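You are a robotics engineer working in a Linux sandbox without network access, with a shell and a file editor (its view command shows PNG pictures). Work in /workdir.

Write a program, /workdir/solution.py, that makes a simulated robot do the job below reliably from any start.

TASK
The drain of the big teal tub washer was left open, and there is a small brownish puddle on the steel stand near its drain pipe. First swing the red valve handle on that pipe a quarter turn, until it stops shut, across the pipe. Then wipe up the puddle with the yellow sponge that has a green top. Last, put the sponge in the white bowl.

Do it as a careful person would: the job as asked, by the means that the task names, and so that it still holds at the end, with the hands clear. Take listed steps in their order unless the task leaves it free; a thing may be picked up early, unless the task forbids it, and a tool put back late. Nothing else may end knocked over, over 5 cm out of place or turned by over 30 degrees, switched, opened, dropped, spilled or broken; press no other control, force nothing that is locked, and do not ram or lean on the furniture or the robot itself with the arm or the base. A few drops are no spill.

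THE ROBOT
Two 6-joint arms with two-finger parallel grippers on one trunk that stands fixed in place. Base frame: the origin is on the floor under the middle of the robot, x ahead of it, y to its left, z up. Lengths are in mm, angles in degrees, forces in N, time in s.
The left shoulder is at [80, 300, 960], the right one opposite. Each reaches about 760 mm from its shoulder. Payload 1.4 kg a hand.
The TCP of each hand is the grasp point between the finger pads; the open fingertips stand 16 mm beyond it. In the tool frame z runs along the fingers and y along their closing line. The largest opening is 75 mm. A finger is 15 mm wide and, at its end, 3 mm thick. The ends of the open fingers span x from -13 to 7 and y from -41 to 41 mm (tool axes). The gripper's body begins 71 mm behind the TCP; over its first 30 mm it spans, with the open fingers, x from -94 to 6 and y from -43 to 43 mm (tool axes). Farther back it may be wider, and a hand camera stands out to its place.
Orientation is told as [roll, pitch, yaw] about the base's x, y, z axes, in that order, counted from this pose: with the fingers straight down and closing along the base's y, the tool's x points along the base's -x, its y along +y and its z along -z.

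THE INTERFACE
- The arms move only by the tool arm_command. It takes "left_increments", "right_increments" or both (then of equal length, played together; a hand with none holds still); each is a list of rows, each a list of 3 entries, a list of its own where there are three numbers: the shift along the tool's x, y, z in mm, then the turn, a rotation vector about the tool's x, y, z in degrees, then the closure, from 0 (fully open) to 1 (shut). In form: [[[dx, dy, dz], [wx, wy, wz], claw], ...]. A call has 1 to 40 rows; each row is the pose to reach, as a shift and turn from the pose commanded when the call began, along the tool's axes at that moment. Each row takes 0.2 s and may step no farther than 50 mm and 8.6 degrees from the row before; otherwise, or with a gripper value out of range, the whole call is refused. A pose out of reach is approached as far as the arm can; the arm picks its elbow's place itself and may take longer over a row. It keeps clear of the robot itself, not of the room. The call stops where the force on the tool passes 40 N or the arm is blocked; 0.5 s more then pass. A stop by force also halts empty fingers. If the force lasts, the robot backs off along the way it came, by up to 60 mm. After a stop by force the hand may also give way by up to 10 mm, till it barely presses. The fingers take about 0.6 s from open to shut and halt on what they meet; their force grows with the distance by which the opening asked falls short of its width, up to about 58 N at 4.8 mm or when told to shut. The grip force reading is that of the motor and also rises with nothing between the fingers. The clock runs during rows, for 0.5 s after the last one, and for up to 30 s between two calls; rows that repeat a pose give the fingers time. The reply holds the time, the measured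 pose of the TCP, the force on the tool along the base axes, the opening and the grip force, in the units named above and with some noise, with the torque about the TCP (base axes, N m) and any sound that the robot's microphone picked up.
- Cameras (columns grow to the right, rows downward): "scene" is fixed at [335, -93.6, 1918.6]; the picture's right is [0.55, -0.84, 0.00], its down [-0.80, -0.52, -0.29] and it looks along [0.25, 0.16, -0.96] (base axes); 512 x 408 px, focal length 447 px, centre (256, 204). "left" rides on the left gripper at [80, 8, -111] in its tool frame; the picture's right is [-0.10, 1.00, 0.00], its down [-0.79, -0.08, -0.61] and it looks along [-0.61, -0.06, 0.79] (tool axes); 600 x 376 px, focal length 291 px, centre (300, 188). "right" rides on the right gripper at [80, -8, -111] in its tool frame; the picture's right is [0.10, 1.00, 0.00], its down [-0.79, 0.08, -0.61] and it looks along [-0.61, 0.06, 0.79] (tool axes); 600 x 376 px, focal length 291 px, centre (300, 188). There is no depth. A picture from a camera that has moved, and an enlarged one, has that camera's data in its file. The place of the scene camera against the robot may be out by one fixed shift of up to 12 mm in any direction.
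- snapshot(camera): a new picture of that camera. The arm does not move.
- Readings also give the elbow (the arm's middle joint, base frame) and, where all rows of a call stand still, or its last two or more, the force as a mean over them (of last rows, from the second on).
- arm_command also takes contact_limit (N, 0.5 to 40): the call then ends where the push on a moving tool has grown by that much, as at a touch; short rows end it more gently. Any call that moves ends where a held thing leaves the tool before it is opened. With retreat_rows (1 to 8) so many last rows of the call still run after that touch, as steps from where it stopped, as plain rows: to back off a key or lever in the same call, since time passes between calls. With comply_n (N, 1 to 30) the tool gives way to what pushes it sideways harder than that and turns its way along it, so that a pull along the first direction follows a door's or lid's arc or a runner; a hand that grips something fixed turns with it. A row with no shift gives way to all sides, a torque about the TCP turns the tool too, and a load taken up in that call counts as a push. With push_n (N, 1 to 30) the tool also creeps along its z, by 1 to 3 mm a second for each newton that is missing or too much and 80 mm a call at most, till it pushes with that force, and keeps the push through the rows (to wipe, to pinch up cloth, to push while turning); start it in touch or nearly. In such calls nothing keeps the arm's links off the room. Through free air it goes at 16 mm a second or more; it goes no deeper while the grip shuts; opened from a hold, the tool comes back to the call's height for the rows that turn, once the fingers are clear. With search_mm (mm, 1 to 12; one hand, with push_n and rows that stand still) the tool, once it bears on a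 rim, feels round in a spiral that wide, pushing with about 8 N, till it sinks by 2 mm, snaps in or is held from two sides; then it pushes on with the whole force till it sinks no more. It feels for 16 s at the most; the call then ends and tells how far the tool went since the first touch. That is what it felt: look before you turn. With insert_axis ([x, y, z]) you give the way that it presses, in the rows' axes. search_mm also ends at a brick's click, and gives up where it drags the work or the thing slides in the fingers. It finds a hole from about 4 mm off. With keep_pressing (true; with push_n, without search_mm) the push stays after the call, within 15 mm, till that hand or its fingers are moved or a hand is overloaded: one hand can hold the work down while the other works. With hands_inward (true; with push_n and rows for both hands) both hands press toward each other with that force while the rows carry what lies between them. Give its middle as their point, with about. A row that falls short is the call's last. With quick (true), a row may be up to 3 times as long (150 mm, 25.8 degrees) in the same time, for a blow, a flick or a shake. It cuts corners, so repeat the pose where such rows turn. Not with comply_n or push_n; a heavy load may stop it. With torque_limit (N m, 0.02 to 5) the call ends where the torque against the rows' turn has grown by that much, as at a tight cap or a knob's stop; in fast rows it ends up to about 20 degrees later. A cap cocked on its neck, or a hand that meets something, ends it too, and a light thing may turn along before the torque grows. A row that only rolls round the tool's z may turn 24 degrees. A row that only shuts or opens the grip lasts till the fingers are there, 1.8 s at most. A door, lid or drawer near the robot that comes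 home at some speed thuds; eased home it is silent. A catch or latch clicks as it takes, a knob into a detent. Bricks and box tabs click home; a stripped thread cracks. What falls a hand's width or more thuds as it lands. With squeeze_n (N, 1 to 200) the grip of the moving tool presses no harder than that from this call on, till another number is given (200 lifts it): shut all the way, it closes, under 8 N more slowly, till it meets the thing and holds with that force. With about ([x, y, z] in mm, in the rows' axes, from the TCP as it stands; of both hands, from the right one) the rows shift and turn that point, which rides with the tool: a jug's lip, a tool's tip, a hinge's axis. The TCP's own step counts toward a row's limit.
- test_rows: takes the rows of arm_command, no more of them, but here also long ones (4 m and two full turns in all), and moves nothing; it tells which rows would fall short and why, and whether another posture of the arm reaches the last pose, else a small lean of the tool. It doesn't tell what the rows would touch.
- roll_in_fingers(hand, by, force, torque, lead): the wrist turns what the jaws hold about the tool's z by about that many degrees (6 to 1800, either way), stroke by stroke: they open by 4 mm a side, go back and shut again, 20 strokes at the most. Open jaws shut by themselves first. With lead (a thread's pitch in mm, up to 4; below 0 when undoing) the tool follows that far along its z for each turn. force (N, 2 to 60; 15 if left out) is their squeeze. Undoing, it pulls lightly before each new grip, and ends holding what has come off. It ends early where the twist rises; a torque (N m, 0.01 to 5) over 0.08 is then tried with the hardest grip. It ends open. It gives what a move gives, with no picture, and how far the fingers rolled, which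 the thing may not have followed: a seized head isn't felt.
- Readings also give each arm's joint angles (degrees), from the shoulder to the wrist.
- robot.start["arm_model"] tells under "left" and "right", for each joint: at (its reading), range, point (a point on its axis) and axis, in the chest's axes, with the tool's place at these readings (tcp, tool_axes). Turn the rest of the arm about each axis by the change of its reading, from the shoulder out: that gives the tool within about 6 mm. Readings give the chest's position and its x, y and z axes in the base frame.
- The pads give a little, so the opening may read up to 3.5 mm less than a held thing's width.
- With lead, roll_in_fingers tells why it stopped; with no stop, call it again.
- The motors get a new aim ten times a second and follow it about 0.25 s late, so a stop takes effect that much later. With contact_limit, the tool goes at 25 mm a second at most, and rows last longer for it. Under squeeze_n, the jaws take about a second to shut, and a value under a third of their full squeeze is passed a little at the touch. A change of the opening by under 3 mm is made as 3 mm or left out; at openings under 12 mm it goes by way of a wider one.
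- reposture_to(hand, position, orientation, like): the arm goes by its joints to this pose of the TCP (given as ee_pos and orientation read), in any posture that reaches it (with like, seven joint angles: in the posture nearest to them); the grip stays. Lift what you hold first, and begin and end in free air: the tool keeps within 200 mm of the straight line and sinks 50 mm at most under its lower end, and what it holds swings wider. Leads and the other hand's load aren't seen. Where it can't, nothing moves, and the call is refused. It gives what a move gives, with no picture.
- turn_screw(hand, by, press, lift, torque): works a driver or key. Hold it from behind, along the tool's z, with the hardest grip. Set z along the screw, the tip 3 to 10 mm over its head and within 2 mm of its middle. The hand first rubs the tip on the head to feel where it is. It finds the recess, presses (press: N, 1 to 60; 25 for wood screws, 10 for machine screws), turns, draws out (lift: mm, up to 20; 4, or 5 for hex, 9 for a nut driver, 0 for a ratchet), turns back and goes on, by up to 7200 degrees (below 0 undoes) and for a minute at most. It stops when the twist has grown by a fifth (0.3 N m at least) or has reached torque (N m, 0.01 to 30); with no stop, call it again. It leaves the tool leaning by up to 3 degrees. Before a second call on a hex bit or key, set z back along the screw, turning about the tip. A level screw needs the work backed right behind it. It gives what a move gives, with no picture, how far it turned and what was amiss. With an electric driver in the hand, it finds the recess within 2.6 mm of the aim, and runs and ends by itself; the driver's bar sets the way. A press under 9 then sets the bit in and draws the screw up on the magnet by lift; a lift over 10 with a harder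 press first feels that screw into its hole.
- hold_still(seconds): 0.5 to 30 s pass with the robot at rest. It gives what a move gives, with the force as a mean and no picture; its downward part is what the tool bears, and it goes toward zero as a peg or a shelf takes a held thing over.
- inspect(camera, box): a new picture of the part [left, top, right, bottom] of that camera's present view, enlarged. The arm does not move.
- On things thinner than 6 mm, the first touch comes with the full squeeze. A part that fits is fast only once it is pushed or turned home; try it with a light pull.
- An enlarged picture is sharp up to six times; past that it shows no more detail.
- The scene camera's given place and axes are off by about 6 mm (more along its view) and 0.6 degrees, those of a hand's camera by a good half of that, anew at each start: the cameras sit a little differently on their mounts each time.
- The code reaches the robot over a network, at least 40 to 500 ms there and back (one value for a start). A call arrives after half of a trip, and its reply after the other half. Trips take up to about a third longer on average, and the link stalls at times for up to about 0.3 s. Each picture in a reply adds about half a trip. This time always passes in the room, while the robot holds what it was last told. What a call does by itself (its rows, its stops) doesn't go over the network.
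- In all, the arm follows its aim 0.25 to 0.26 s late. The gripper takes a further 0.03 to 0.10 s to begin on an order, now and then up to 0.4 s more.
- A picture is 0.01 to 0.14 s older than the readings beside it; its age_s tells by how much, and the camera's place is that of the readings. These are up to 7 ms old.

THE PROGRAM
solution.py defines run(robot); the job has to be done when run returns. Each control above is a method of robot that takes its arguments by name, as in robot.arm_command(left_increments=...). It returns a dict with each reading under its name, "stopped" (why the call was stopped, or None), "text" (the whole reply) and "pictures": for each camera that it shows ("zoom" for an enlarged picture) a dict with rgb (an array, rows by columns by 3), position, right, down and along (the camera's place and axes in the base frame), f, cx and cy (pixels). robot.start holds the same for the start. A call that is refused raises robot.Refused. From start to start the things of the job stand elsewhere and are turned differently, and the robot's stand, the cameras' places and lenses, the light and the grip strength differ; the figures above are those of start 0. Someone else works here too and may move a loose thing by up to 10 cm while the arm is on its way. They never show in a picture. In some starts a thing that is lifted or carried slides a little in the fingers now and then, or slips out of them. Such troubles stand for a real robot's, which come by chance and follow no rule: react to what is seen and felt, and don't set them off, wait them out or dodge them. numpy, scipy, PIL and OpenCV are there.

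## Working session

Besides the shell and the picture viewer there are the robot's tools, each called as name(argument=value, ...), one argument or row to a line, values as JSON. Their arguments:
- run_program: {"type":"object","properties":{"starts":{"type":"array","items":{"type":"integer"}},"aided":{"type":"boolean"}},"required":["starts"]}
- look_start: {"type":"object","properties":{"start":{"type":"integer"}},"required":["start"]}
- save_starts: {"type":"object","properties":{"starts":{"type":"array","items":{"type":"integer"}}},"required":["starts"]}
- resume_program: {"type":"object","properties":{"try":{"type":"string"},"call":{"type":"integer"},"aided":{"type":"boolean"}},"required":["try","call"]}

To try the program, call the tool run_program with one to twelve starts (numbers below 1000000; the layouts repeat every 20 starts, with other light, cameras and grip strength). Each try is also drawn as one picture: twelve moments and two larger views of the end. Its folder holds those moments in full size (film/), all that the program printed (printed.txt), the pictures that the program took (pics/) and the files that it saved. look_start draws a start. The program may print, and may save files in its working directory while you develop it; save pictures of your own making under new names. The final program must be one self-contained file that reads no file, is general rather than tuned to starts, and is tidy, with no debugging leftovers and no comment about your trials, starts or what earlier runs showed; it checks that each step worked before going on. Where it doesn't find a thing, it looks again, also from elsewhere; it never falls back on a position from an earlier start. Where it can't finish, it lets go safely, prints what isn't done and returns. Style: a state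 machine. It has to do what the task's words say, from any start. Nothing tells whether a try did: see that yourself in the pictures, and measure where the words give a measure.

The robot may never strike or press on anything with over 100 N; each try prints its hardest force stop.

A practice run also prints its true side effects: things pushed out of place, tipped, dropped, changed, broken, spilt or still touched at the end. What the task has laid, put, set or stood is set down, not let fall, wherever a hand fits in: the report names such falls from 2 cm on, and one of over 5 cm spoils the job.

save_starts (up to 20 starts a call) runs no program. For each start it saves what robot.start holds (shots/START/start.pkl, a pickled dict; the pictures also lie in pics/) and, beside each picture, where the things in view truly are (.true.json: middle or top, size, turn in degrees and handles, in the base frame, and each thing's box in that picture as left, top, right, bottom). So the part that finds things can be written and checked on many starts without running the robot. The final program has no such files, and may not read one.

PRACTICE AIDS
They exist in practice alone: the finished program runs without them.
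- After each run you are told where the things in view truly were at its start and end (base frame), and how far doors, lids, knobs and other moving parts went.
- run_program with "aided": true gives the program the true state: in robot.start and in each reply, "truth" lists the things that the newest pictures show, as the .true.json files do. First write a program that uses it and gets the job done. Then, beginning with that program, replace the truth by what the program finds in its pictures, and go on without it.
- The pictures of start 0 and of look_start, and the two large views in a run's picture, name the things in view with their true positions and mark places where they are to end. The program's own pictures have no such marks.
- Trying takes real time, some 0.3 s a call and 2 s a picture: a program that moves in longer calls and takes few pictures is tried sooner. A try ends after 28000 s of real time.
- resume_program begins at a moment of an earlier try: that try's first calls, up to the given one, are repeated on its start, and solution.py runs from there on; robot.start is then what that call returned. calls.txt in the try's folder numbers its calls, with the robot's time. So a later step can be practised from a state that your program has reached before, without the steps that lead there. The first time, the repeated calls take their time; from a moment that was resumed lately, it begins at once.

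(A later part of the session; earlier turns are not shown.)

View /tmp/e.png

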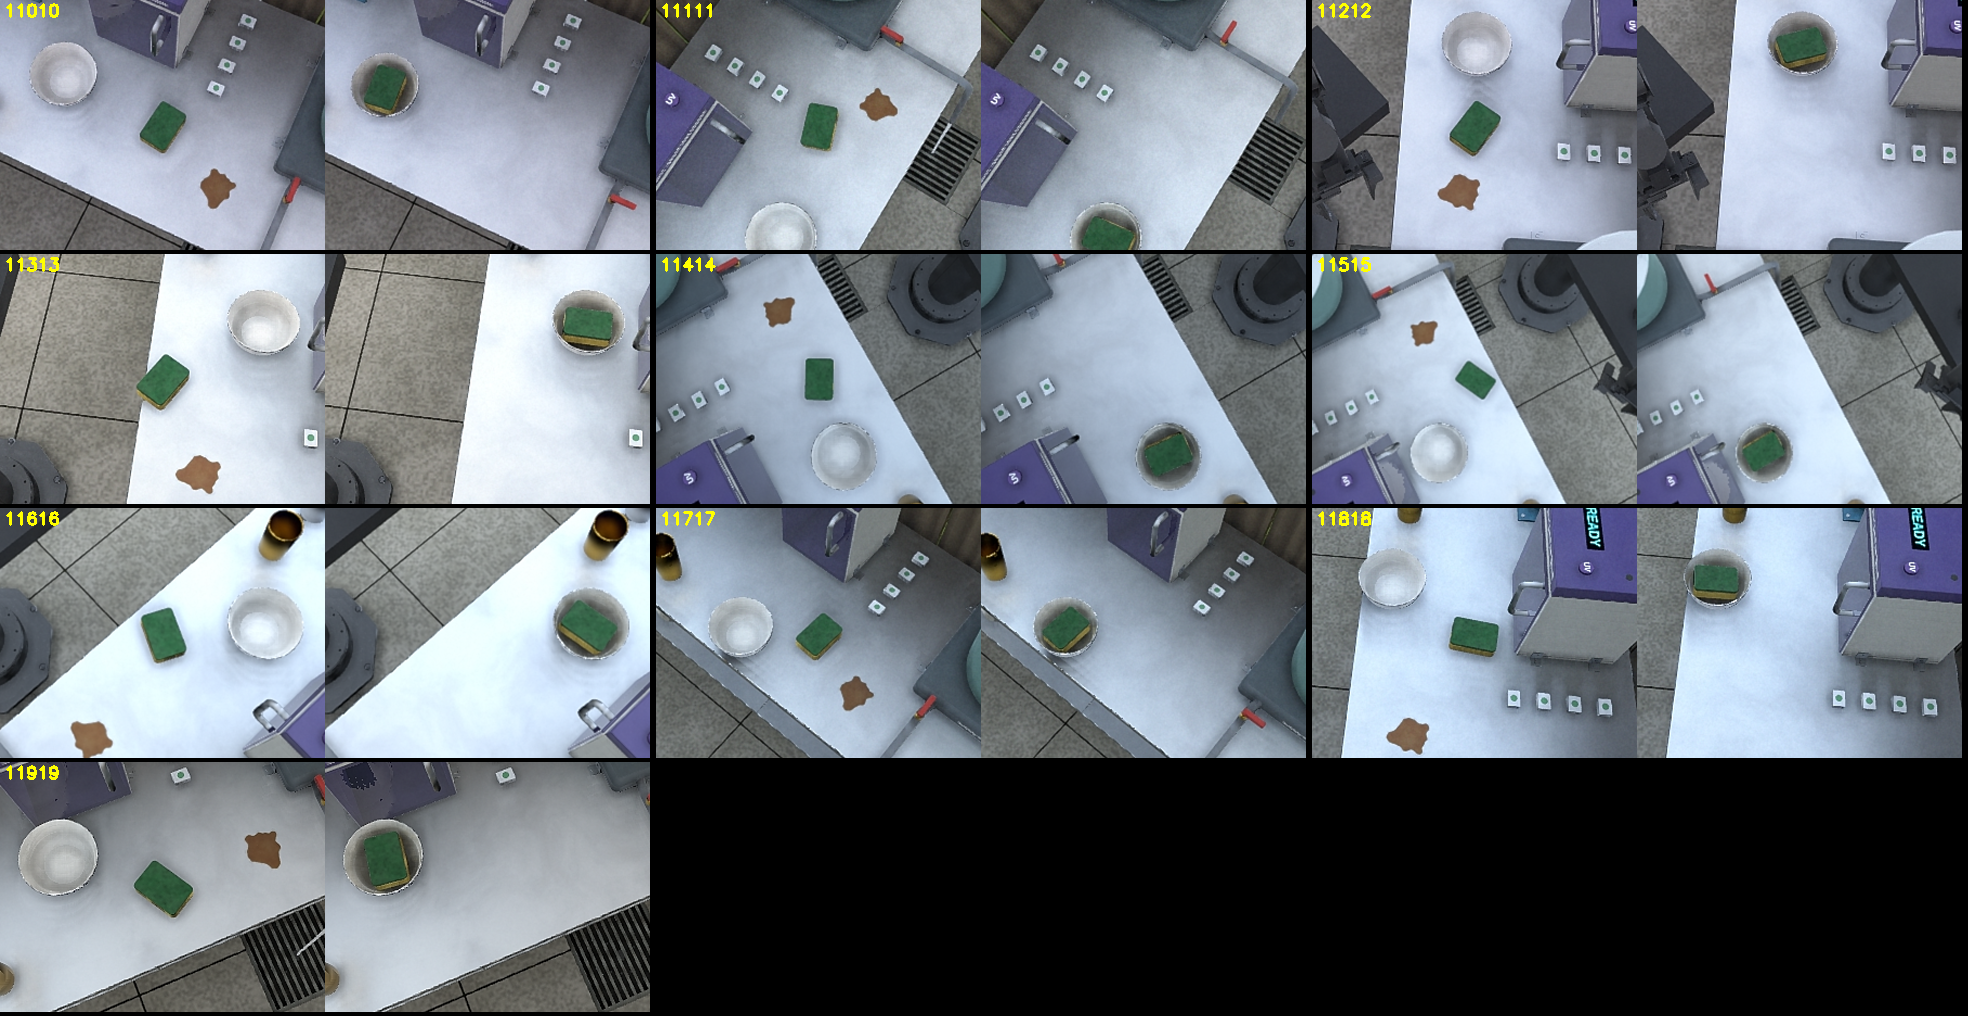

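View /workdir/runs/046_start11010/film.png

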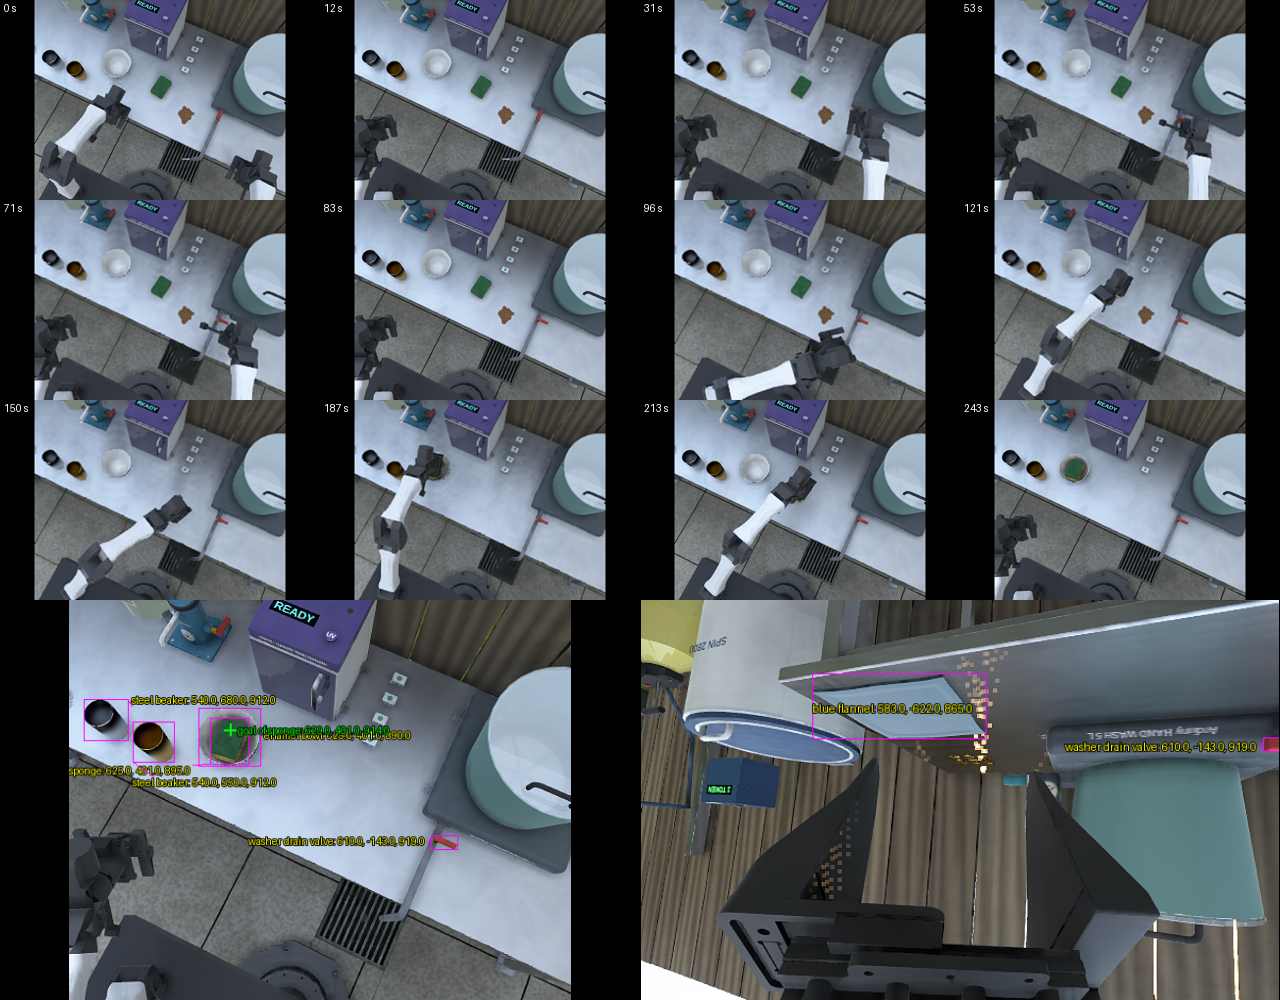

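```bash
cd /workdir && cat src/6_job.py
```

```text
# ---------------------------------------------------------------- the job

State = enum.Enum("State", "CLEAR_VIEW FIND_VALVE SHUT_VALVE CHECK_VALVE FIND_PUDDLE FIND_SPONGE SHIFT_SPONGE "
                           "GRASP_SPONGE WIPE CHECK_STAND FIND_BOWL PUT_IN_BOWL CHECK_BOWL RECOVER DONE")


class Job:
    """The state machine. Each state is a method that returns the next state."""

    MOST_VISITS = 10
    SQUEEZE, WIPING_PUSH, DRAGGING_PUSH = 15, 4, 3
    CARRYING_HEIGHT = BOWL_HEIGHT + 22

    def __init__(self, robot):
        self.robot, self.belief = robot, Belief()
        self.arms = {side: Arm(robot, side, self.belief) for side in SIDES}
        self.room = self.arm = self.overview = self.spill = None
        self.visits = collections.Counter()
        self.calibrated, self.fingers_fitted = set(), set()
        self.valve_shut = self.wiped = self.in_bowl = False

    def run(self):
        state = State.CLEAR_VIEW
        while state is not State.DONE and self.visits[state] < self.MOST_VISITS:
            self.visits[state] += 1
            try:
                state = getattr(self, state.name.lower())()
            except (Trouble, self.robot.Refused) as trouble:
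                print(f"{state.name}: {trouble}")
                state = State.RECOVER
        if state is not State.DONE:
            try:
                self.recover()
            except (Trouble, self.robot.Refused) as trouble:
                print(f"The arms stay where they are: {trouble}")
        steps = {"shutting the valve": self.valve_shut, "wiping up the puddle": self.wiped,
                 "putting the sponge in the bowl": self.in_bowl}
        left = [step for step, done in steps.items() if not done]
        print("Not done: " + ", ".join(left) if left else "All done.")

    # -------- looking

    def scene(self, around=None, span=200.0):
        """A picture of the scene camera, or of so many mm round a place, with the arms masked out."""
        if around is None:
            view = self.overview = View(self.robot.snapshot(camera="scene")["pictures"]["scene"], "scene")
        else:
            camera, size = self.belief.camera(self.overview), np.array(self.overview.hidden.shape[::-1])
            half = min(0.5, span / 2 * camera.focal / camera.depth(around) / size[1]) * size
            middle = np.clip(camera.project(around), half, size - half)
            box = [int(value) for value in np.r_[middle - half, middle + half]]
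            view = View(self.robot.inspect(camera="scene", box=box)["pictures"]["zoom"], "scene", self.overview.gain)
        camera = self.belief.camera(view)
        for arm in self.arms.values():
            centres, radii = arm_spheres(arm.side, arm.q, arm.opening, arm.load)
            for pixel, radius in zip(camera.project(centres), (radii + 10) * camera.focal / camera.depth(centres)):
                cv2.circle(view.hidden, (int(pixel[0]), int(pixel[1])), int(radius), 1, -1)
        return view

    def closer(self, view, point, span):
        """An enlarged picture of a place that the scene camera shows; a hand's picture serves as it is."""
        return self.scene(point, span) if view.source == "scene" else view

    def picture(self, arm):
        """A picture of a hand's camera, with the bowl masked out where it stands before the sponge."""
        view, belief = arm.picture(), self.belief
        if self.room is not None and self.room.bowl_stands:
            camera, foot = belief.camera(view), belief.place("bowl")
            bowl = foot + np.vstack([RIM + BOWL_HEIGHT * UP, 0.7 * RIM])
            bowl = bowl[camera.depth(bowl) > 10]
            if len(bowl) > 2 and length(foot - camera.position) < length(belief.place("sponge") - camera.position):
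                view.hide(camera.project(bowl), 8)
        return view

    def views(self):
        """Pictures to search in: the scene, the scene with the arms elsewhere, then the hands' cameras."""
        yield self.scene()
        free = [arm for arm in self.arms.values() if arm.grasp is None]
        for swivel in (-30, 70):
            for arm in free:
                self.move(arm, np.r_[swivel * SIDES[arm.side], TUCKED], 220)
            yield self.scene()
        for arm in free:
            for swivel in (45, 10, -25):
                self.move(arm, np.r_[swivel * SIDES[arm.side], LOOKOUT], 220)
                yield arm.picture()
            self.park(arm)

    def search(self, locate, name):
        if not any(locate(view) for view in self.views()):
            raise Trouble(f"the {name} is nowhere to be seen")

    def locate_valve(self, view):
        belief, found = self.belief, spot_valve(self.belief, view)
        if found is None:
            return False
        pivot, handle, pipe = found
        belief.restart("valve", [*pivot, handle])
        if not belief.observe(self.closer(view, belief.place("valve", HANDLE_HEIGHT), 180), "red"):
            return False
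        self.room = Room(belief, pipe)
        return True

    def locate_puddle(self, view):
        belief, room = self.belief, self.room
        spills = spot_spills(belief, room, view, 200)
        if spills:
            view = self.closer(view, spills[0].mean(0), 300)
            spills = spot_spills(belief, room, view, 200)
        if not spills:
            return False
        middle = spills[0].mean(0)
        belief.restart("puddle", middle[:2])
        belief.shapes["brown"] = self.spill = (spills[0] - middle)[::8]
        return belief.observe(view, "brown")

    def locate_sponge(self, view):
        belief = self.belief
        for rough in spot_sponges(belief, self.room, view):
            close = self.closer(view, np.r_[rough[:2], belief.top + SPONGE[2]], 180)
            fits = [(copy.deepcopy(belief).fit_sponge(close, rough, roll), roll) for roll in (0, 90, -90, 180)]
            agreement, roll = max(fits)
            log('   sponge', close.n, rough, agreement, roll)  # DEV
            if agreement > 0.6:
                belief.fit_sponge(close, rough, roll)
                self.room.sponge_lies = True
                return True
        return False

    def locate_bowl(self, view):
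        for candidate in bowl_candidates(self.belief, self.room, view):
            close = self.closer(view, candidate, 240)
            centre = spot_bowl(self.belief, close, candidate, 0.55)
            if centre is not None and self.belief.observe_bowl(close, centre):
                self.room.bowl_stands = True
                return True
        return False

    def study(self, arm, name, viewpoints):
        """Look at the valve or the sponge from some distances, swings and rolls; tells whether the last look fits."""
        belief, views, seen = self.belief, [], False
        puddle_intact = ("brown" in belief.shapes and not self.visits[State.WIPE]
                         and length(belief.place("sponge") - belief.place("puddle")) > 110)
        for viewpoint in viewpoints:
            goal = plan_look(self.room, arm, belief.place(name, HANDLE_HEIGHT if name == "valve" else 15), *viewpoint)
            if goal is None:
                continue
            self.move(arm, goal)
            views.append(self.picture(arm))
            seen = belief.observe(views[-1], "red")
            if puddle_intact:
                belief.observe(views[-1], "brown")
            if name == "sponge":
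                seen = belief.observe(views[-1], *LAYERS)
        if views and arm.side not in self.fingers_fitted and belief.fit_fingers(views):
            self.fingers_fitted.add(arm.side)
        return seen

    def calibrate(self, arm, viewpoints):
        """Find an arm's errors anew from how its camera shows the valve; tells whether that worked."""
        self.belief.restart(arm.side)
        self.calibrated.add(arm.side)
        return self.study(arm, "valve", viewpoints)

    def bowl_in_place(self, *hand_views):
        """Whether the scene camera, past the arm, or a hand's picture shows the bowl where it was."""
        rim = self.belief.place("bowl", BOWL_HEIGHT)
        found = [spot_bowl(self.belief, view, rim, 0.25) for view in (*hand_views, self.scene(rim, 240))]
        return any(centre is not None and length(centre - rim) < 10 for centre in found)

    def look_for_bowl(self):
        """Lift the hand clear of the bowl, wherever that now stands, swing it aside and find the bowl anew."""
        self.arm.renew_aim()
        self.move(self.arm, plan_lift(self.room, self.arm, self.arm.goal, self.CARRYING_HEIGHT), 100)
        self.step_aside(self.arm, self.belief.place("bowl", BOWL_HEIGHT), BOWL_RIM)
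        self.search(self.locate_bowl, "bowl")

    def hover(self, q):
        """Go to a pose just above the sponge for a last look; tells whether it and the bowl are still in place."""
        belief, bowl = self.belief, self.belief.place("bowl")
        self.move(self.arm, q, 120)
        if not self.bowl_in_place():
            self.look_for_bowl()
            if length(belief.place("bowl") - bowl) > 10:
                return False
            self.move(self.arm, q, 120)
        belief.loosen("sponge", [3, 3, 2])
        return belief.observe(self.picture(self.arm), *LAYERS)

    # -------- moving

    def nearest_arm(self, *names):
        places = np.array([self.belief.place(name) for name in names])
        return self.arms[min(SIDES, key=lambda side: radius_of(places, side).max())]

    @property
    def reach(self):
        """How far out the sponge still has to be carried."""
        bowl, puddle = [radius_of(self.belief.place(name), self.arm.side) for name in ("bowl", "puddle")]
        return max(bowl - 30, 0 if self.wiped else puddle + 8)

    def go(self, arm, path, speed, push=(0, 0, 0)):
        if not arm.follow(path, speed, push):
            raise Trouble(arm.reply["stopped"] or "the arm fell short of its goal")

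    def move(self, arm, goal, speed=170.0):
        arm.renew_aim()
        self.go(arm, goal if self.room is None else plan_route(self.room, arm, goal), speed)
        if length(arm.miss) > 7:
            # So large a miss in free air means that the robot's aim has drifted from the one kept here.
            arm.aim_known = False

    def park(self, arm):
        """Fold an arm up where it hides nothing of the work place."""
        poses = np.array([np.r_[swivel * SIDES[arm.side], TUCKED] for swivel in (25, *range(-35, 100, 10))])
        goal = poses[0]
        if self.room is not None:
            spots = self.room.world(np.c_[tuple(grid([-120, -20, 80], np.arange(0, 561, 80), [0]))])
            goal = plan_aside(self.room, arm, poses, self.belief.camera(self.overview), spots)
        if abs(arm.goal - goal).max() > 5:
            self.move(arm, goal, 220)

    def step_aside(self, arm, place, radius):
        """Swing an arm out of the scene camera's line of sight to a place."""
        arm.renew_aim()
        swivel, lift = grid([0, *range(-48, 49, 4)], [0, 2, 5, 9])
        poses = arm.goal + swivel[:, None] * SWIVEL - lift[:, None] * SHOULDER
        spots = np.vstack([place, place + radius * way(np.arange(0, 360, 45))])
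        self.move(arm, plan_aside(self.room, arm, poses, self.belief.camera(self.overview), spots), 120)

    def check_hold(self, view=None):
        """Make sure that the sponge still sits well in the fingers: by feel, and in the hand's picture if given."""
        arm = self.arm
        if arm.grasp is None or arm.opening < 2:
            arm.grasp = None
            raise Trouble("the sponge has slipped out")
        slid = arm.opening < 0.5 * arm.grasp.width or not (view is None or shows_load(self.belief, view, arm.load))
        if slid and self.visits[State.GRASP_SPONGE] < 4:
            raise Trouble("the sponge has slid in the fingers")

    def release(self, arm):
        """Let go of the sponge and draw the hand back; if the fingers still feel it there, set it down again."""
        low = arm.goal
        for attempt in range(3):
            if attempt:
                print("The sponge has come along with the open fingers.")
                arm.follow(low, 35)
            arm.grip(WIDEST)
            arm.grasp, arm.aim_known = None, False
            arm.slide(55 * UP - 12 * arm.pose[1][:, 2])
            arm.grip(0)
            if arm.opening < 4:
                break
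        arm.grip(WIDEST)

    # -------- the states

    def clear_view(self):
        for arm in self.arms.values():
            tcp, axes = arm.pose
            self.go(arm, inverse(arm.side, np.r_[tcp[:2], max(tcp[2], 975)], axes @ turn(1, -10))[0], 120)
            self.park(arm)
        return State.FIND_VALVE

    def find_valve(self):
        """Find the valve, and the other things so as to keep clear of them."""
        self.search(self.locate_valve, "valve")
        for arm in self.arms.values():
            self.park(arm)
        view = self.scene()
        for locate in (self.locate_sponge, self.locate_bowl, self.locate_puddle):
            locate(view)
        self.arm = self.nearest_arm("valve")
        if not self.calibrate(self.arm, [(220, 20, -20), (150, -20, 20), (90, 0, 0)]):
            raise Trouble("the hand's camera does not show the valve handle")
        if abs(self.room.handle_angle) < 5:
            # A handle that stands fully open shows the pipe's heading better than the pipe does.
            self.room.heading += self.room.handle_angle
        return State.SHUT_VALVE

    def shut_valve(self):
        """Fork the handle, swing it round, and pull ever harder until it goes no farther."""
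        arm, room, belief = self.arm, self.room, self.belief
        start = plan_swing(room, arm)[0][0]
        arm.grip(FORK_OPENING)
        self.move(arm, shifted(arm.side, start, 10 * UP - 24 * forward(arm.side, start)[1][:, 2]), 100)
        if not belief.observe(self.picture(arm), "red"):
            raise Trouble("the valve handle is not before the fingers")
        path, angles = plan_swing(room, arm)
        start = path[0]
        self.move(arm, shifted(arm.side, start, 8 * UP - 20 * forward(arm.side, start)[1][:, 2]), 60)
        self.go(arm, start, 40)
        arm.grip(13)
        pulls = way(room.heading + np.maximum(angles, SHUT) - 90)
        for part in np.array_split(np.arange(len(path)), 4):
            self.go(arm, path[part], 45, 6 * pulls[part[-1]])
            if arm.opening < 13.7 and length(arm.miss) > 14:
                raise Trouble("the fingers have missed the valve handle")
        reached = np.inf
        for force in range(9, 28, 3):
            tcp, axes = arm.pose
            before, reached = reached, bearing(room.local(tcp + axes @ FORK))
            at_stop = reached < SHUT - 22 or (reached < SHUT + 7 and before - reached < 1.2)
            if at_stop or not arm.follow(path[-1], push=force * pulls[-1]):
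                break
        arm.follow(arm.q)
        arm.grip(FORK_OPENING)
        arm.aim_known = False
        arm.slide(6 * UP - 30 * arm.pose[1][:, 2])
        arm.slide(25 * UP - 15 * arm.pose[1][:, 2], 80)
        arm.grip(WIDEST)
        belief["valve"][2] = room.heading + np.clip(reached, SHUT, 0)
        belief.loosen("valve", [0, 0, 25])
        return State.CHECK_VALVE

    def check_valve(self):
        if not self.study(self.arm, "valve", [(110, 0, 0)]):
            raise Trouble("the valve handle is not where it should be")
        self.valve_shut = self.room.handle_angle < SHUT + (2.5 if self.visits[State.SHUT_VALVE] < 2 else 4.5)
        return State.FIND_PUDDLE if self.valve_shut else State.SHUT_VALVE

    def find_puddle(self):
        self.park(self.arm)
        self.search(self.locate_puddle, "puddle")
        return State.FIND_SPONGE

    def find_sponge(self):
        self.park(self.arm)
        self.search(self.locate_bowl, "bowl")
        self.search(self.locate_sponge, "sponge")
        arm = self.arm = self.nearest_arm("sponge", "puddle", "bowl")
        if arm.side not in self.calibrated:
            self.calibrate(arm, [(280, 0, -20), (200, 10, 20)])
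        if not self.study(arm, "sponge", [(210, -20, -20), (130, 15, 15)]):
            self.calibrated.discard(arm.side)
            return State.FIND_SPONGE
        if not self.bowl_in_place():
            self.look_for_bowl()
        lenient = self.visits[State.SHIFT_SPONGE] >= 3
        return State.GRASP_SPONGE if plan_grasp(self.room, arm, self.reach, lenient) else State.SHIFT_SPONGE

    def shift_sponge(self):
        """Turn and drag a sponge that cannot be taken as it lies."""
        arm, plan = self.arm, plan_shift(self.room, self.arm, self.reach)
        if plan is None:
            return State.GRASP_SPONGE
        path, opening = plan
        planned = self.belief.place("sponge")
        arm.grip(opening)
        if self.hover(shifted(arm.side, path[0], 25 * UP)) and length(self.belief.place("sponge") - planned) < 8:
            self.go(arm, path[0], 40)
            self.go(arm, path[0], 40, -self.DRAGGING_PUSH * UP)
            self.go(arm, path, 45, -self.DRAGGING_PUSH * UP)
            self.go(arm, arm.goal, 40)
            arm.slide(40 * UP)
        arm.grip(WIDEST)
        return State.FIND_SPONGE

    def grasp_sponge(self):
        arm, room, belief = self.arm, self.room, self.belief
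        planned, high = np.full(3, np.inf), belief.sponge_size[2]
        for _ in range(4):
            plan = plan_grasp(room, arm, self.reach, lenient=True)
            if plan is None:
                raise Trouble("the sponge cannot be taken where it lies")
            q, grasp = plan
            if length(belief.place("sponge") - planned) < 6:
                break
            planned = belief.place("sponge")
            if not self.hover(shifted(arm.side, q, (high + 15) * UP)):
                return State.FIND_SPONGE
        descent = [shifted(arm.side, q, height * UP) for height in np.linspace(high + 7, 0, 5)]
        self.move(arm, descent[0], 60)
        self.go(arm, descent, 40)
        if arm.miss[2] < (-8 if self.visits[State.GRASP_SPONGE] < 4 else -14):
            raise Trouble("a finger has landed on something")
        arm.grip(0, squeeze_n=self.SQUEEZE)
        if arm.opening < 8:
            raise Trouble("the fingers have missed the sponge")
        arm.grasp, grasp.width, room.sponge_lies = grasp, arm.opening, False
        arm.slide(22 * UP)
        self.check_hold(arm.picture())
        if self.wiped:
            return State.FIND_BOWL
        return State.CHECK_STAND if self.visits[State.WIPE] else State.WIPE

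    def wipe(self):
        arm, push = self.arm, -self.WIPING_PUSH * UP
        path = plan_wipe(self.room, arm, self.belief.place("puddle") + self.spill)
        self.move(arm, shifted(arm.side, path[0], 18 * UP), 100)
        self.check_hold(arm.picture())
        self.go(arm, path[0], 40)
        self.go(arm, path[0], 40, push)
        self.go(arm, path, 55, push)
        self.go(arm, arm.goal, 40)
        arm.slide(22 * UP)
        self.check_hold()
        return State.CHECK_STAND

    def check_stand(self):
        """Look for what is left of the puddle; a part that cannot be seen counts as left."""
        belief, place = self.belief, self.belief.place("puddle")
        radius = length(belief.shapes["brown"]).max()
        self.step_aside(self.arm, place, radius + 10)
        self.check_hold()
        view, outline = self.scene(place, 260), belief.corners("brown")
        spills = spot_spills(belief, self.room, view, 10)
        spills = [spill for spill in spills if length(spill - place).min() < radius + 20]
        left = np.vstack(spills + [outline[~view.sees(belief.expected(view, "brown"))]])
        self.wiped = not len(left)
        if self.wiped or self.visits[State.WIPE] >= 6:
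            return State.FIND_BOWL
        self.spill = left - place
        return State.WIPE

    def find_bowl(self):
        self.look_for_bowl()
        return State.PUT_IN_BOWL

    def put_in_bowl(self):
        arm = self.arm
        self.check_hold()
        q = plan_release(self.room, arm)
        above = plan_lift(self.room, arm, q, self.CARRYING_HEIGHT)
        self.move(arm, above, 110)
        view = arm.picture()
        self.check_hold(view)
        if not self.bowl_in_place(view) and self.visits[State.PUT_IN_BOWL] < 3:
            return State.FIND_BOWL
        self.go(arm, q, 35)
        if arm.miss[2] < -14 and self.visits[State.PUT_IN_BOWL] < 5:
            print("The sponge has caught on the bowl's rim.")
            self.go(arm, above, 50)
            return State.FIND_BOWL
        if arm.miss[2] < -5:
            # The sponge drags on the bowl's wall: help it down.
            self.go(arm, q, 35, -1.5 * UP)
            self.go(arm, q, 35)
        self.release(arm)
        return State.CHECK_BOWL

    def check_bowl(self):
        belief = self.belief
        self.park(self.arm)
        self.search(self.locate_bowl, "bowl")
        rim = belief.place("bowl", BOWL_HEIGHT)
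        view = self.scene(rim, 240)
        outlines = view.patches("green", 60) + view.patches("yellow", 60)
        flats = [belief.camera(view).at_height(outline, rim[2]) for outline in outlines]
        inside = [flat for flat in flats if length(flat - rim).max() < BOWL_RIM + 6]
        self.in_bowl = sum(map(area_of, inside)) > 0.3 * SPONGE[0] * SPONGE[1]
        return State.DONE if self.in_bowl else State.FIND_SPONGE

    def recover(self):
        """Set the sponge down if it is held, draw the hand clear, and go on with the first step still open."""
        for arm in self.arms.values():
            arm.aim_known = False
        arm = self.arm
        if arm is not None and arm.grasp is not None:
            q = plan_rest(self.room, arm)
            self.move(arm, shifted(arm.side, q, 30 * UP), 100)
            self.go(arm, q, 35)
            self.release(arm)
        elif arm is not None:
            arm.grip(min(WIDEST, arm.opening + 20))
            arm.slide(40 * UP - 20 * arm.pose[1][:, 2])
            arm.grip(WIDEST)
        for arm in self.arms.values():
            self.park(arm)
        if not self.valve_shut:
            return State.FIND_VALVE
        if self.wiped:
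            return State.CHECK_BOWL
        return State.FIND_SPONGE if self.visits[State.FIND_SPONGE] else State.FIND_PUDDLE


def run(robot):
    Job(robot).run()
```

```bash
cd /workdir && cat src/5_plan.py
```

```text
# ---------------------------------------------------------------- planning

FORK, FORK_RADIUS, FORK_OPENING = np.array([-1.0, 0.0, 1.0]), 29.0, 36.0


class Grasp:
    """How the sponge sits in a hand that took it by its long sides, so far behind its middle."""

    def __init__(self, belief, tilt, behind, height):
        self.lying = attitude(0, tilt).T
        self.foot = self.lying @ [behind, 0, -height]
        points = np.vstack([belief.sponge_edge, belief.sponge_edge + belief.sponge_size[2] * UP])
        self.spheres = np.c_[points @ self.lying.T + self.foot, np.zeros(len(points))]
        self.width = None

    def carry(self, side, places, heading, pitch=0.0):
        """Joint angles, and reach to spare, that bring the middle of the sponge's foot to these places."""
        axes = turn(2, heading) @ turn(1, pitch) @ self.lying.T
        return inverse(side, places - axes @ self.foot, axes)


def cheapest(costs, extra_cost, count=150):
    """Index of the best candidate, once a costly extra term is added for the cheapest few; or None."""
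    best, lowest = None, np.inf
    for i in np.argsort(costs)[:count]:
        if costs[i] >= lowest:
            break
        total = costs[i] + extra_cost(i)
        if total < lowest:
            best, lowest = i, total
    return best


def shortfall(value, wanted, least):
    """A cost that grows as a value falls below what is wanted, and is infinite below the least."""
    return np.where(value < least, np.inf, np.maximum(wanted - value, 0))


def plan_route(room, arm, goal):
    """Waypoints from the arm's present goal to a new one, lifted as far as is needed to keep clear."""
    start = arm.goal
    lifts = [(start - first * SHOULDER, goal - second * SHOULDER)
             for first, second in sorted(zip(*grid(*[[0, 2, 4, 8, 14, 22, 32]] * 2)), key=sum)]
    routes = [[up, down, goal] for up, down in lifts]
    routes += [[up, np.r_[start[0], TUCKED], np.r_[goal[0], TUCKED], down, goal] for up, down in lifts]
    for route in routes:
        path = np.vstack([start] + [between(a, b, abs(b - a).max()) for a, b in zip([start] + route, route)])
        gaps = room.gaps(arm.side, path, arm.opening, arm.load).min(1)
        run = np.r_[0, np.cumsum(travel(arm.side, path)[0])]
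        needed = np.minimum(gaps[0] + 0.1 * run, gaps[-1] + 0.1 * (run[-1] - run)).clip(None, 22) - 2
        if (gaps >= needed).all() and (path[:, 1] > JOINT_RANGE[1, 0]).all():
            return route
    raise Trouble("there is no clear way for the arm")


def plan_lift(room, arm, q, height):
    """Joint angles that hold the hand and its load at least so high over the stand, above q or a little beside it."""
    centres, radii = arm_spheres(arm.side, q, arm.opening, arm.load)
    lift = max(0, room.belief.top + height - (centres[:, 2] - radii).min()) * UP
    poses = np.array([shifted(arm.side, q, lift + nudge) for nudge in (0, *14 * way(np.arange(0, 360, 30)))])
    return poses[np.minimum(room.gaps(arm.side, poses, arm.opening, arm.load, ["stand"]).min(1), 10).argmax()]


def plan_look(room, arm, point, distance, swing, roll):
    """Joint angles that point the fingers at a place from this far, as steeply as they can; or None."""
    off, tilt, back = grid(np.arange(-40, 41, 10), np.arange(15, 66, 5), distance * np.array([1, 1.3, 1.7]))
    axes = attitude(bearing(point - arm_root(arm.side)) + swing + off, tilt, roll)
    q, spare = inverse(arm.side, point - back[:, None] * axes[..., 2], axes)
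    costs = tilt + 0.5 * abs(off) + 30 * back / distance + shortfall(spare, 20, 8)
    best = cheapest(costs, lambda i: shortfall(room.gaps(arm.side, q[i], WIDEST).min(), 35, 18), 250)
    return None if best is None else q[best]


def plan_aside(room, arm, poses, camera, spots):
    """Of these joint angles, the earlier ones preferred, those that hide the fewest spots from a camera."""
    centres, radii = arm_spheres(arm.side, poses, arm.opening, arm.load)
    hidden = sum((rod_distance(centres, spot, camera.position, 25) < radii).any(-1) for spot in spots)
    costs = 30 * hidden + abs(poses - poses[0]).sum(1)
    if arm.grasp is not None:
        costs += 60 * ~room.on_stand(forward(arm.side, poses)[0], 45)
    best = cheapest(costs, lambda i: 2 * shortfall(room.gaps(arm.side, poses[i], arm.opening, arm.load).min(), 22, 10))
    if best is None:
        raise Trouble("the arm has no room to step aside")
    return poses[best]


def plan_swing(room, arm):
    """Joint angles that fork the valve handle and carry it round, and the handle's angle at each.

    The fingers cannot stand upright this far out, so the hand both turns and rolls to keep the
    pads along the handle.
    """
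    first, share = room.handle_angle, np.linspace(0, 1, 19)
    angles = first + share * (SHUT - 10 - first)
    start, end, tilt, rise, ahead = [values[:, None] for values in grid(
        np.arange(-40, 31, 10), np.arange(-70, 11, 10), np.arange(32, 77, 4), [-12, -6, 0], [0, 12, 22])]
    headings, tilts = start + share * (end - start), tilt + share * rise
    across = np.radians(headings - (first - ahead + share * (SHUT - 8 - first + ahead)))
    rolls = np.degrees(np.arctan2(np.sin(across), np.cos(across) * np.cos(np.radians(tilts))))
    axes = attitude(room.heading + headings, tilts, rolls)
    q, spare = inverse(arm.side, room.world(FORK_RADIUS * way(angles) + HANDLE_HEIGHT * UP) - axes @ FORK, axes)
    costs = tilts.mean(1) + 0.2 * abs(rolls).mean(1) + 0.3 * ahead[:, 0] + 0.1 * abs(rolls[:, 0])

    def crowding(i):
        entering = room.gaps(arm.side, q[i, 0], FORK_OPENING, skip=["handle"]).min()
        return 3 * shortfall(min(entering, room.gaps(arm.side, q[i], 18, skip=["handle"]).min()), 7, 0)
    best = cheapest(costs + shortfall(spare.min(1), 14, 6), crowding, 300)
    if best is None:
        raise Trouble("the valve handle cannot be reached")
    return q[best], angles


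def grasp_options(room, side, reach):
    """Tilt, distance behind the middle, height and cost of the ways to hold the sponge.

    The cheap ones can bring the sponge's middle as far from the arm's root as reach.
    """
    tilt, behind, higher = grid(np.arange(24, 55, 2), np.arange(0, 29, 4), [0, 3])
    tilt, height = tilt + higher / 2, 0.66 * room.belief.sponge_size[2] + higher
    farthest = arm_root(side) * [1, 1, 0] + np.c_[reach - behind, 0 * tilt, room.belief.top + height]
    spare = inverse(side, farthest, attitude(0, tilt))[1]
    return tilt, behind, height, 0.5 * abs(tilt - 42) + 0.5 * behind + higher + 1.5 * np.maximum(12 - spare, 0)


def plan_grasp(room, arm, reach, lenient):
    """Joint angles for taking the sponge where it lies, and the grasp; None if there is no good one."""
    options = grasp_options(room, arm.side, reach)
    flip, skew, index = grid([0, 180], [-5, 0, 5], range(len(options[0])))
    tilt, behind, height, costs = [values[index.astype(int)] for values in options]
    headings = room.belief["sponge"][2] + flip
    q, spare = inverse(arm.side, room.belief.place("sponge") + height[:, None] * UP - behind[:, None] * way(headings),
                       attitude(headings + skew, tilt))
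    costs = np.where(lenient or costs < costs.min() + 20, costs + abs(skew), np.inf)
    costs += shortfall(spare, 14, 5 if lenient else 9)

    def crowding(i):
        beside = room.gaps(arm.side, q[i], WIDEST, skip=["sponge", "stand"]).min()
        above = room.gaps(arm.side, q[i], WIDEST, skip=["sponge"]).min()
        return shortfall(beside, 12, 3 if lenient else 6) + shortfall(above, 5, 2.5)
    best = cheapest(costs, crowding, 600)
    return None if best is None else (q[best], Grasp(room.belief, tilt[best], behind[best], height[best]))


def shift_goals(room, arm, reach):
    """Shifts and twists that would leave the sponge well placed for a grasp, and their costs."""
    middle, heading = room.belief.place("sponge"), room.belief["sponge"][2]
    x, y, twist = grid(np.arange(-140, 141, 20), np.arange(-140, 141, 20), np.arange(-60, 61, 15))
    shift = np.c_[x, y, 0 * x]
    headings = bearing(middle + shift - arm_root(arm.side))
    headings += wrap(heading + twist - headings, 180)
    tilt, behind, height, costs = grasp_options(room, arm.side, reach)
    usual = np.where(tilt <= 52, costs, np.inf).argmin()
    q, spare = inverse(arm.side, middle + shift + height[usual] * UP - behind[usual] * way(headings),
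                       attitude(headings, tilt[usual]))
    costs = 0.3 * length(shift) + 0.25 * abs(twist) + 1.5 * np.maximum(22 - spare, 0)
    costs += 0.15 * np.maximum(100 - length(middle + shift - room.belief.place("puddle")), 0)
    for i in np.flatnonzero(costs < costs.min() + 70):
        share = np.linspace(0, 1, 5)
        middles = middle + share[:, None] * shift[i]
        edges = middles[:, None] + room.belief.sponge_edge @ turn(2, -heading - share * twist[i])
        passing = room.distances(edges + room.belief.sponge_size[2] * UP, ["stand", "sponge"]).min(1)
        beside = room.gaps(arm.side, q[i], WIDEST, skip=["sponge", "stand"]).min()
        if passing.min() > min(10, passing[0] - 1) and room.on_stand(middle + shift[i], 45):
            yield costs[i] + 1.5 * max(22 - beside, 0), shift[i], twist[i]


def plan_shift(room, arm, reach):
    """Joint angles, and the opening, for pressing on the sponge's top and dragging it to a better place.

    Two fingertips side by side can also twist it. Far out the hand has to lie so flat that it must
    roll its camera clear of the stand, and then only the lower finger presses.
    """
    middle, heading = room.belief.place("sponge", room.belief.sponge_size[2]), room.belief["sponge"][2]
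    out, share = bearing(middle - arm_root(arm.side)), np.linspace(0, 1, 6)
    swing, tilt, roll, back = [values[:, None] for values in grid(
        np.arange(-50, 51, 10), np.arange(36, 77, 4), [-45, 0, 45], [0, 14])]
    opening = np.where(roll[:, 0] == 0, 48.0, WIDEST)
    tip = [7, 0, 16] - np.sign(roll)[..., None] * [0, WIDEST / 2 + 2, 0]
    offset = -back * way(out + wrap(heading - out, 180))

    def paths(shift, twist):
        axes = attitude(out + swing + share * twist, tilt, roll)
        spots = middle + share[:, None] * shift + np.einsum("sij,nj->nsi", turn(2, share * twist), offset)
        return inverse(arm.side, spots - (axes @ tip[..., None])[..., 0], axes)

    def crowding(path, i):
        return 1.5 * shortfall(room.gaps(arm.side, path[i], opening[i], skip=["sponge"]).min(), 16, 7)
    starts = paths(np.zeros(3), 0)[0][:, 0]
    blocked = np.array([crowding(starts, i) for i in range(len(starts))]) == np.inf
    best, lowest = None, np.inf
    for goal_cost, shift, twist in sorted(shift_goals(room, arm, reach), key=lambda goal: goal[0])[:200]:
        if goal_cost >= lowest:
            break
        q, spare = paths(shift, twist)
        costs = (0.3 * abs(tilt - 48) + 0.4 * back + np.where(roll == 0, 0, np.inf if twist else 15))[:, 0]
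        costs = np.where(blocked, np.inf, goal_cost + costs + shortfall(spare.min(1), 12, 6))
        i = cheapest(costs, lambda i: crowding(q, i), 40)
        if i is not None and costs[i] + crowding(q, i) < lowest:
            best, lowest = (q[i], opening[i]), costs[i] + crowding(q, i)
    return best


def plan_wipe(room, arm, spill):
    """Joint angles for rubbing the sponge to and fro, lane by lane, over the points of a spill."""
    out = bearing(spill.mean(0) - arm_root(arm.side))
    flat = spill @ turn(2, out)
    middle, (long, wide, _) = (flat.min(0) + flat.max(0)) / 2, np.ptp(flat, axis=0)
    half, side = max(25, long / 2 - 8), max(6, wide / 2 - 8)
    lanes = np.linspace(-side, side, int(np.ceil(2 * side / 26)) + 1)
    along, across = np.array([(x, y) for y in lanes for x in (-half, half)] + [(-half, side)]).T
    swing, short = [values[:, None] for values in grid(np.arange(-40, 41, 10), np.arange(0, half + 50, 4))]
    along = along - short * np.where(along > 0, 1, 0.5)
    corners = middle + np.stack([along, across + 0 * along, 0 * along], -1)
    corners = np.concatenate([np.linspace(corners[:, :-1], corners[:, 1:], 4, False, axis=2).reshape(len(swing), -1, 3),
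                              corners[:, -1:]], 1)
    q, spare = arm.grasp.carry(arm.side, corners @ turn(2, -out), out + swing)
    costs = (0.3 * abs(swing) + short)[:, 0] + shortfall(spare.min(1), 10, 5)

    def crowding(i):
        return 3 * shortfall(room.gaps(arm.side, q[i, ::2], arm.opening, arm.load, ["stand"]).min(), 15, 3)
    best = cheapest(costs, crowding)
    if best is None:
        raise Trouble("the puddle cannot be reached")
    return q[best]


def plan_rest(room, arm):
    """Joint angles that stand the sponge on a free place close by."""
    tcp, axes = forward(arm.side, arm.goal)
    x, y, swing = grid(np.arange(-200, 201, 20), np.arange(-200, 201, 20), [-20, 0, 20])
    below = tcp + axes @ arm.grasp.foot
    places = np.c_[below[0] + x, below[1] + y, 0 * x + room.belief.top]
    q, spare = arm.grasp.carry(arm.side, places, bearing(places - arm_root(arm.side)) + swing)
    free = room.on_stand(places, 60) & (length(places - room.belief.place("puddle")) > 100)
    costs = np.where(free, 0.2 * np.hypot(x, y) + 0.2 * abs(swing) + shortfall(spare, 30, 8), np.inf)

    def crowding(i):
        return 2 * shortfall(room.gaps(arm.side, q[i], WIDEST, arm.load, ["stand"]).min(), 25, 8)
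    best = cheapest(costs, crowding, 600)
    if best is None:
        raise Trouble("there is no free place for the sponge")
    return q[best]


def plan_release(room, arm):
    """Joint angles that hold the sponge as low as it can be over the middle of the bowl."""
    floor = room.belief.place("bowl")
    out = bearing(floor - arm_root(arm.side))
    swing, pitch, short, height = grid(range(-45, 46, 15), range(-18, 25, 3), [0, 4, 8, 14], range(14, 51, 2))
    places = floor - short[:, None] * way(out) + height[:, None] * UP
    places -= (turn(2, out + swing) @ turn(1, pitch) @ UP - UP) * room.belief.sponge_size[2] / 2
    q, spare = arm.grasp.carry(arm.side, places, out + swing, pitch)
    costs = np.maximum(height, 3 * height - 64) + 0.7 * short + 0.2 * abs(pitch) + 0.05 * abs(swing)
    costs += shortfall(spare, 10, 4)

    def crowding(i):
        hand = min(room.gaps(arm.side, q[i], opening, skip=["inside"]).min() for opening in (arm.opening, WIDEST))
        load = room.gaps(arm.side, q[i], arm.opening, arm.load, ["inside"]).min()
        return 2 * shortfall(hand, 6, 2) + 0.8 * shortfall(load, 0, -8)
    best = cheapest(costs, crowding, 4000)
    if best is None:
        raise Trouble("the bowl cannot be reached")
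    return q[best]
```

```bash
cd /workdir && cat src/4_arm.py; ls runs/046_start11010; ls runs/046_start11010/pics | grep png | tail -32; cat dev/b.sh
```

```text
# ---------------------------------------------------------------- moving an arm

def travel(side, path):
    """The tool's shifts and turns from each set of joint angles to the next."""
    tcp, axes = forward(side, path)
    return length(np.diff(tcp, axis=0)), length(to_rotvec(axes[1:] @ np.swapaxes(axes[:-1], 1, 2)))


def levers(side, q):
    """The TCP's shift for one degree of each joint."""
    return 100 * (forward(side, q + 0.01 * np.eye(6))[0] - forward(side, q)[0])


def between(start, end, count):
    """So many evenly spaced steps that lead from start to end."""
    return np.linspace(start, end, int(max(1, np.ceil(count))) + 1)[1:]


class Arm:
    """One arm. Its methods take and give true joint angles: the readings plus their estimated errors.

    The joints are springs with friction. So the aim that is sent leads the target by the friction,
    by the sag, and by the give under the force that the tool is to exert.
    """

    FRICTION = np.array([0.2, 0.88, 0.48, 0.38, 0.33, 0.32])
    SAG = np.array([0, 0, 0.38, -0.19, 0, 0])
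    STIFFNESS = np.radians([80e3, 80e3, 80e3, 10e3, 10e3, 10e3])

    def __init__(self, robot, side, belief):
        self.robot, self.side, self.belief = robot, side, belief
        self.claw = 0.0
        self.grasp = None
        self.read(robot.start)
        self.start_afresh(aim_known=False)

    def start_afresh(self, aim_known):
        self.aim, self.target, self.aim_known = self.read_q.copy(), self.read_q.copy(), aim_known
        self.lead, self.push = np.zeros(6), np.zeros(3)

    def read(self, reply):
        sign, raw = SIDES[self.side], reply[self.side + "_joint angles"]
        self.read_q = np.array([-sign * raw[0], raw[1], raw[3], raw[4], -sign * (raw[5] - 90), -sign * raw[6]])
        self.opening = reply[self.side + "_grip_width"]
        self.reply = reply

    @property
    def q(self):
        return self.read_q + self.belief[self.side]

    @property
    def pose(self):
        return forward(self.side, self.q)

    @property
    def goal(self):
        """Where the arm was last told to be."""
        return self.target + self.belief[self.side]

    @property
    def miss(self):
        """From where the tool is to where it should be."""
        return forward(self.side, self.target)[0] - forward(self.side, self.read_q)[0]

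    @property
    def load(self):
        return None if self.grasp is None else self.grasp.spheres

    def give(self, q, push):
        """By how much the joints yield when the tool exerts this force."""
        return np.degrees(levers(self.side, q)) @ push / self.STIFFNESS

    def send(self, aims, **options):
        """Play joint-angle aims as rows; tells whether all of them ran."""
        aims = np.vstack([self.aim, aims])
        shifts, swings = travel(self.side, aims)
        aims = np.vstack([between(a, b, max(shift / 44, swing / 7.5))
                          for a, b, shift, swing in zip(aims, aims[1:], shifts, swings)])
        for first in range(0, len(aims), 40):
            tcp, axes = forward(self.side, self.aim)
            part = aims[first:first + 40]
            rows = [[((p - tcp) @ axes).tolist(), to_rotvec(axes.T @ r).tolist(), self.claw]
                    for p, r in zip(*forward(self.side, part))]
            self.read(self.robot.arm_command(**{self.side + "_increments": rows}, **options))
            self.aim = part[-1]
            if "left the tool" in (self.reply["stopped"] or ""):
                self.grasp = None
            if self.reply["stopped"] or "out of reach" in self.reply["text"]:
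                self.start_afresh(aim_known=False)
                return False
        return True

    def follow(self, path, speed=120.0, push=(0, 0, 0), **options):
        """Go through joint angles at this speed (mm/s) while the tool's force changes evenly to push."""
        self.renew_aim()
        targets = [self.target]
        for goal in np.atleast_2d(path) - self.belief[self.side]:
            shifts, swings = travel(self.side, np.linspace(targets[-1], goal, 21))
            targets += list(between(targets[-1], goal, max(100 * shifts.max() / speed, 240 * swings.max() / speed)))
        if speed > 60:
            targets[-1:] = [targets[-2] + share * (targets[-1] - targets[-2]) for share in (0.6, 0.9, 1)]
        targets += [targets[-1]] * int(length(push - self.push) / 2.5 + 2 - len(targets))
        aims = []
        for target, force in zip(targets[1:], between(self.push, push, len(targets) - 1)):
            self.lead = np.clip(self.lead + 8 * (target - self.target), -self.FRICTION, self.FRICTION)
            self.target, self.push = target, force
            aims.append(target + self.lead - self.SAG + self.give(target, force))
        return self.send(np.clip(aims, JOINT_RANGE[:, 0] + 1, JOINT_RANGE[:, 1] - 1), **options)

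    def renew_aim(self):
        """After a stop the robot's own aim is not known: give it a new one where the arm is."""
        if not self.aim_known:
            self.start_afresh(aim_known=True)
            tcp, axes = forward(self.side, self.read_q)
            angles = Rotation.from_matrix(axes @ attitude(0, 0).T).as_euler("xyz", degrees=True)
            try:
                self.read(self.robot.reposture_to(hand=self.side, position=tcp.tolist(), orientation=angles.tolist(),
                                                  like=self.reply[self.side + "_joint angles"]))
            except self.robot.Refused:
                self.aim_known = False

    def grip(self, opening, **options):
        self.renew_aim()
        self.claw = float(np.clip(1 - opening / WIDEST, 0, 1))
        self.send([self.aim] * 3, **options)

    def slide(self, shift, speed=50.0):
        self.renew_aim()
        return self.follow(shifted(self.side, self.goal, shift), speed)

    def picture(self):
        """A picture of the hand's camera at rest, with the fingers and their load masked out."""
        self.read(self.robot.hold_still(seconds=0.5))
        view = View(self.robot.snapshot(camera=self.side)["pictures"][self.side], self.side)
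        view.q, view.opening = self.read_q.copy(), self.opening
        camera = self.belief.camera(view, in_tool_frame=True)
        for sign in (1, -1):
            outer, inner, slanted = finger_edges(self.opening, sign)
            view.hide(camera.project(np.vstack([outer[:2], slanted[:2]])), 5)
            view.hide(camera.project(np.vstack([outer[1:], inner[1:], slanted[1:]])), 6)
        view.hide(camera.project(np.array([[7, y, z] for y in (-66, 66) for z in (-56, -90)])), 6)
        if self.grasp is not None:
            view.hide(camera.project(self.load[:, :3]), 14)
        self.belief.loosen(self.side, Belief.JOINT_PLAY)
        return view

calls.txt
film
film.png
pics
printed.txt
solution.py
067_zoom.png
068_scene.png
069_zoom.png
073_left.png
077_left.png
081_left.png
085_left.png
087_zoom.png
089_zoom.png
091_left.png
099_left.png
103_left.png
113_zoom.png
116_scene.png
117_zoom.png
120_left.png
121_zoom.png
128_scene.png
129_zoom.png
132_left.png
133_zoom.png
140_scene.png
141_zoom.png
144_left.png
145_zoom.png
153_scene.png
154_zoom.png
158_left.png
159_zoom.png
169_scene.png
170_zoom.png
171_zoom.png
#!/bin/bash
cd /workdir; cat src/[1-6]*.py dev/hook.py ${1:+dev/$1.py} > solution.py; python -c "import ast;ast.parse(open('solution.py').read())"
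```

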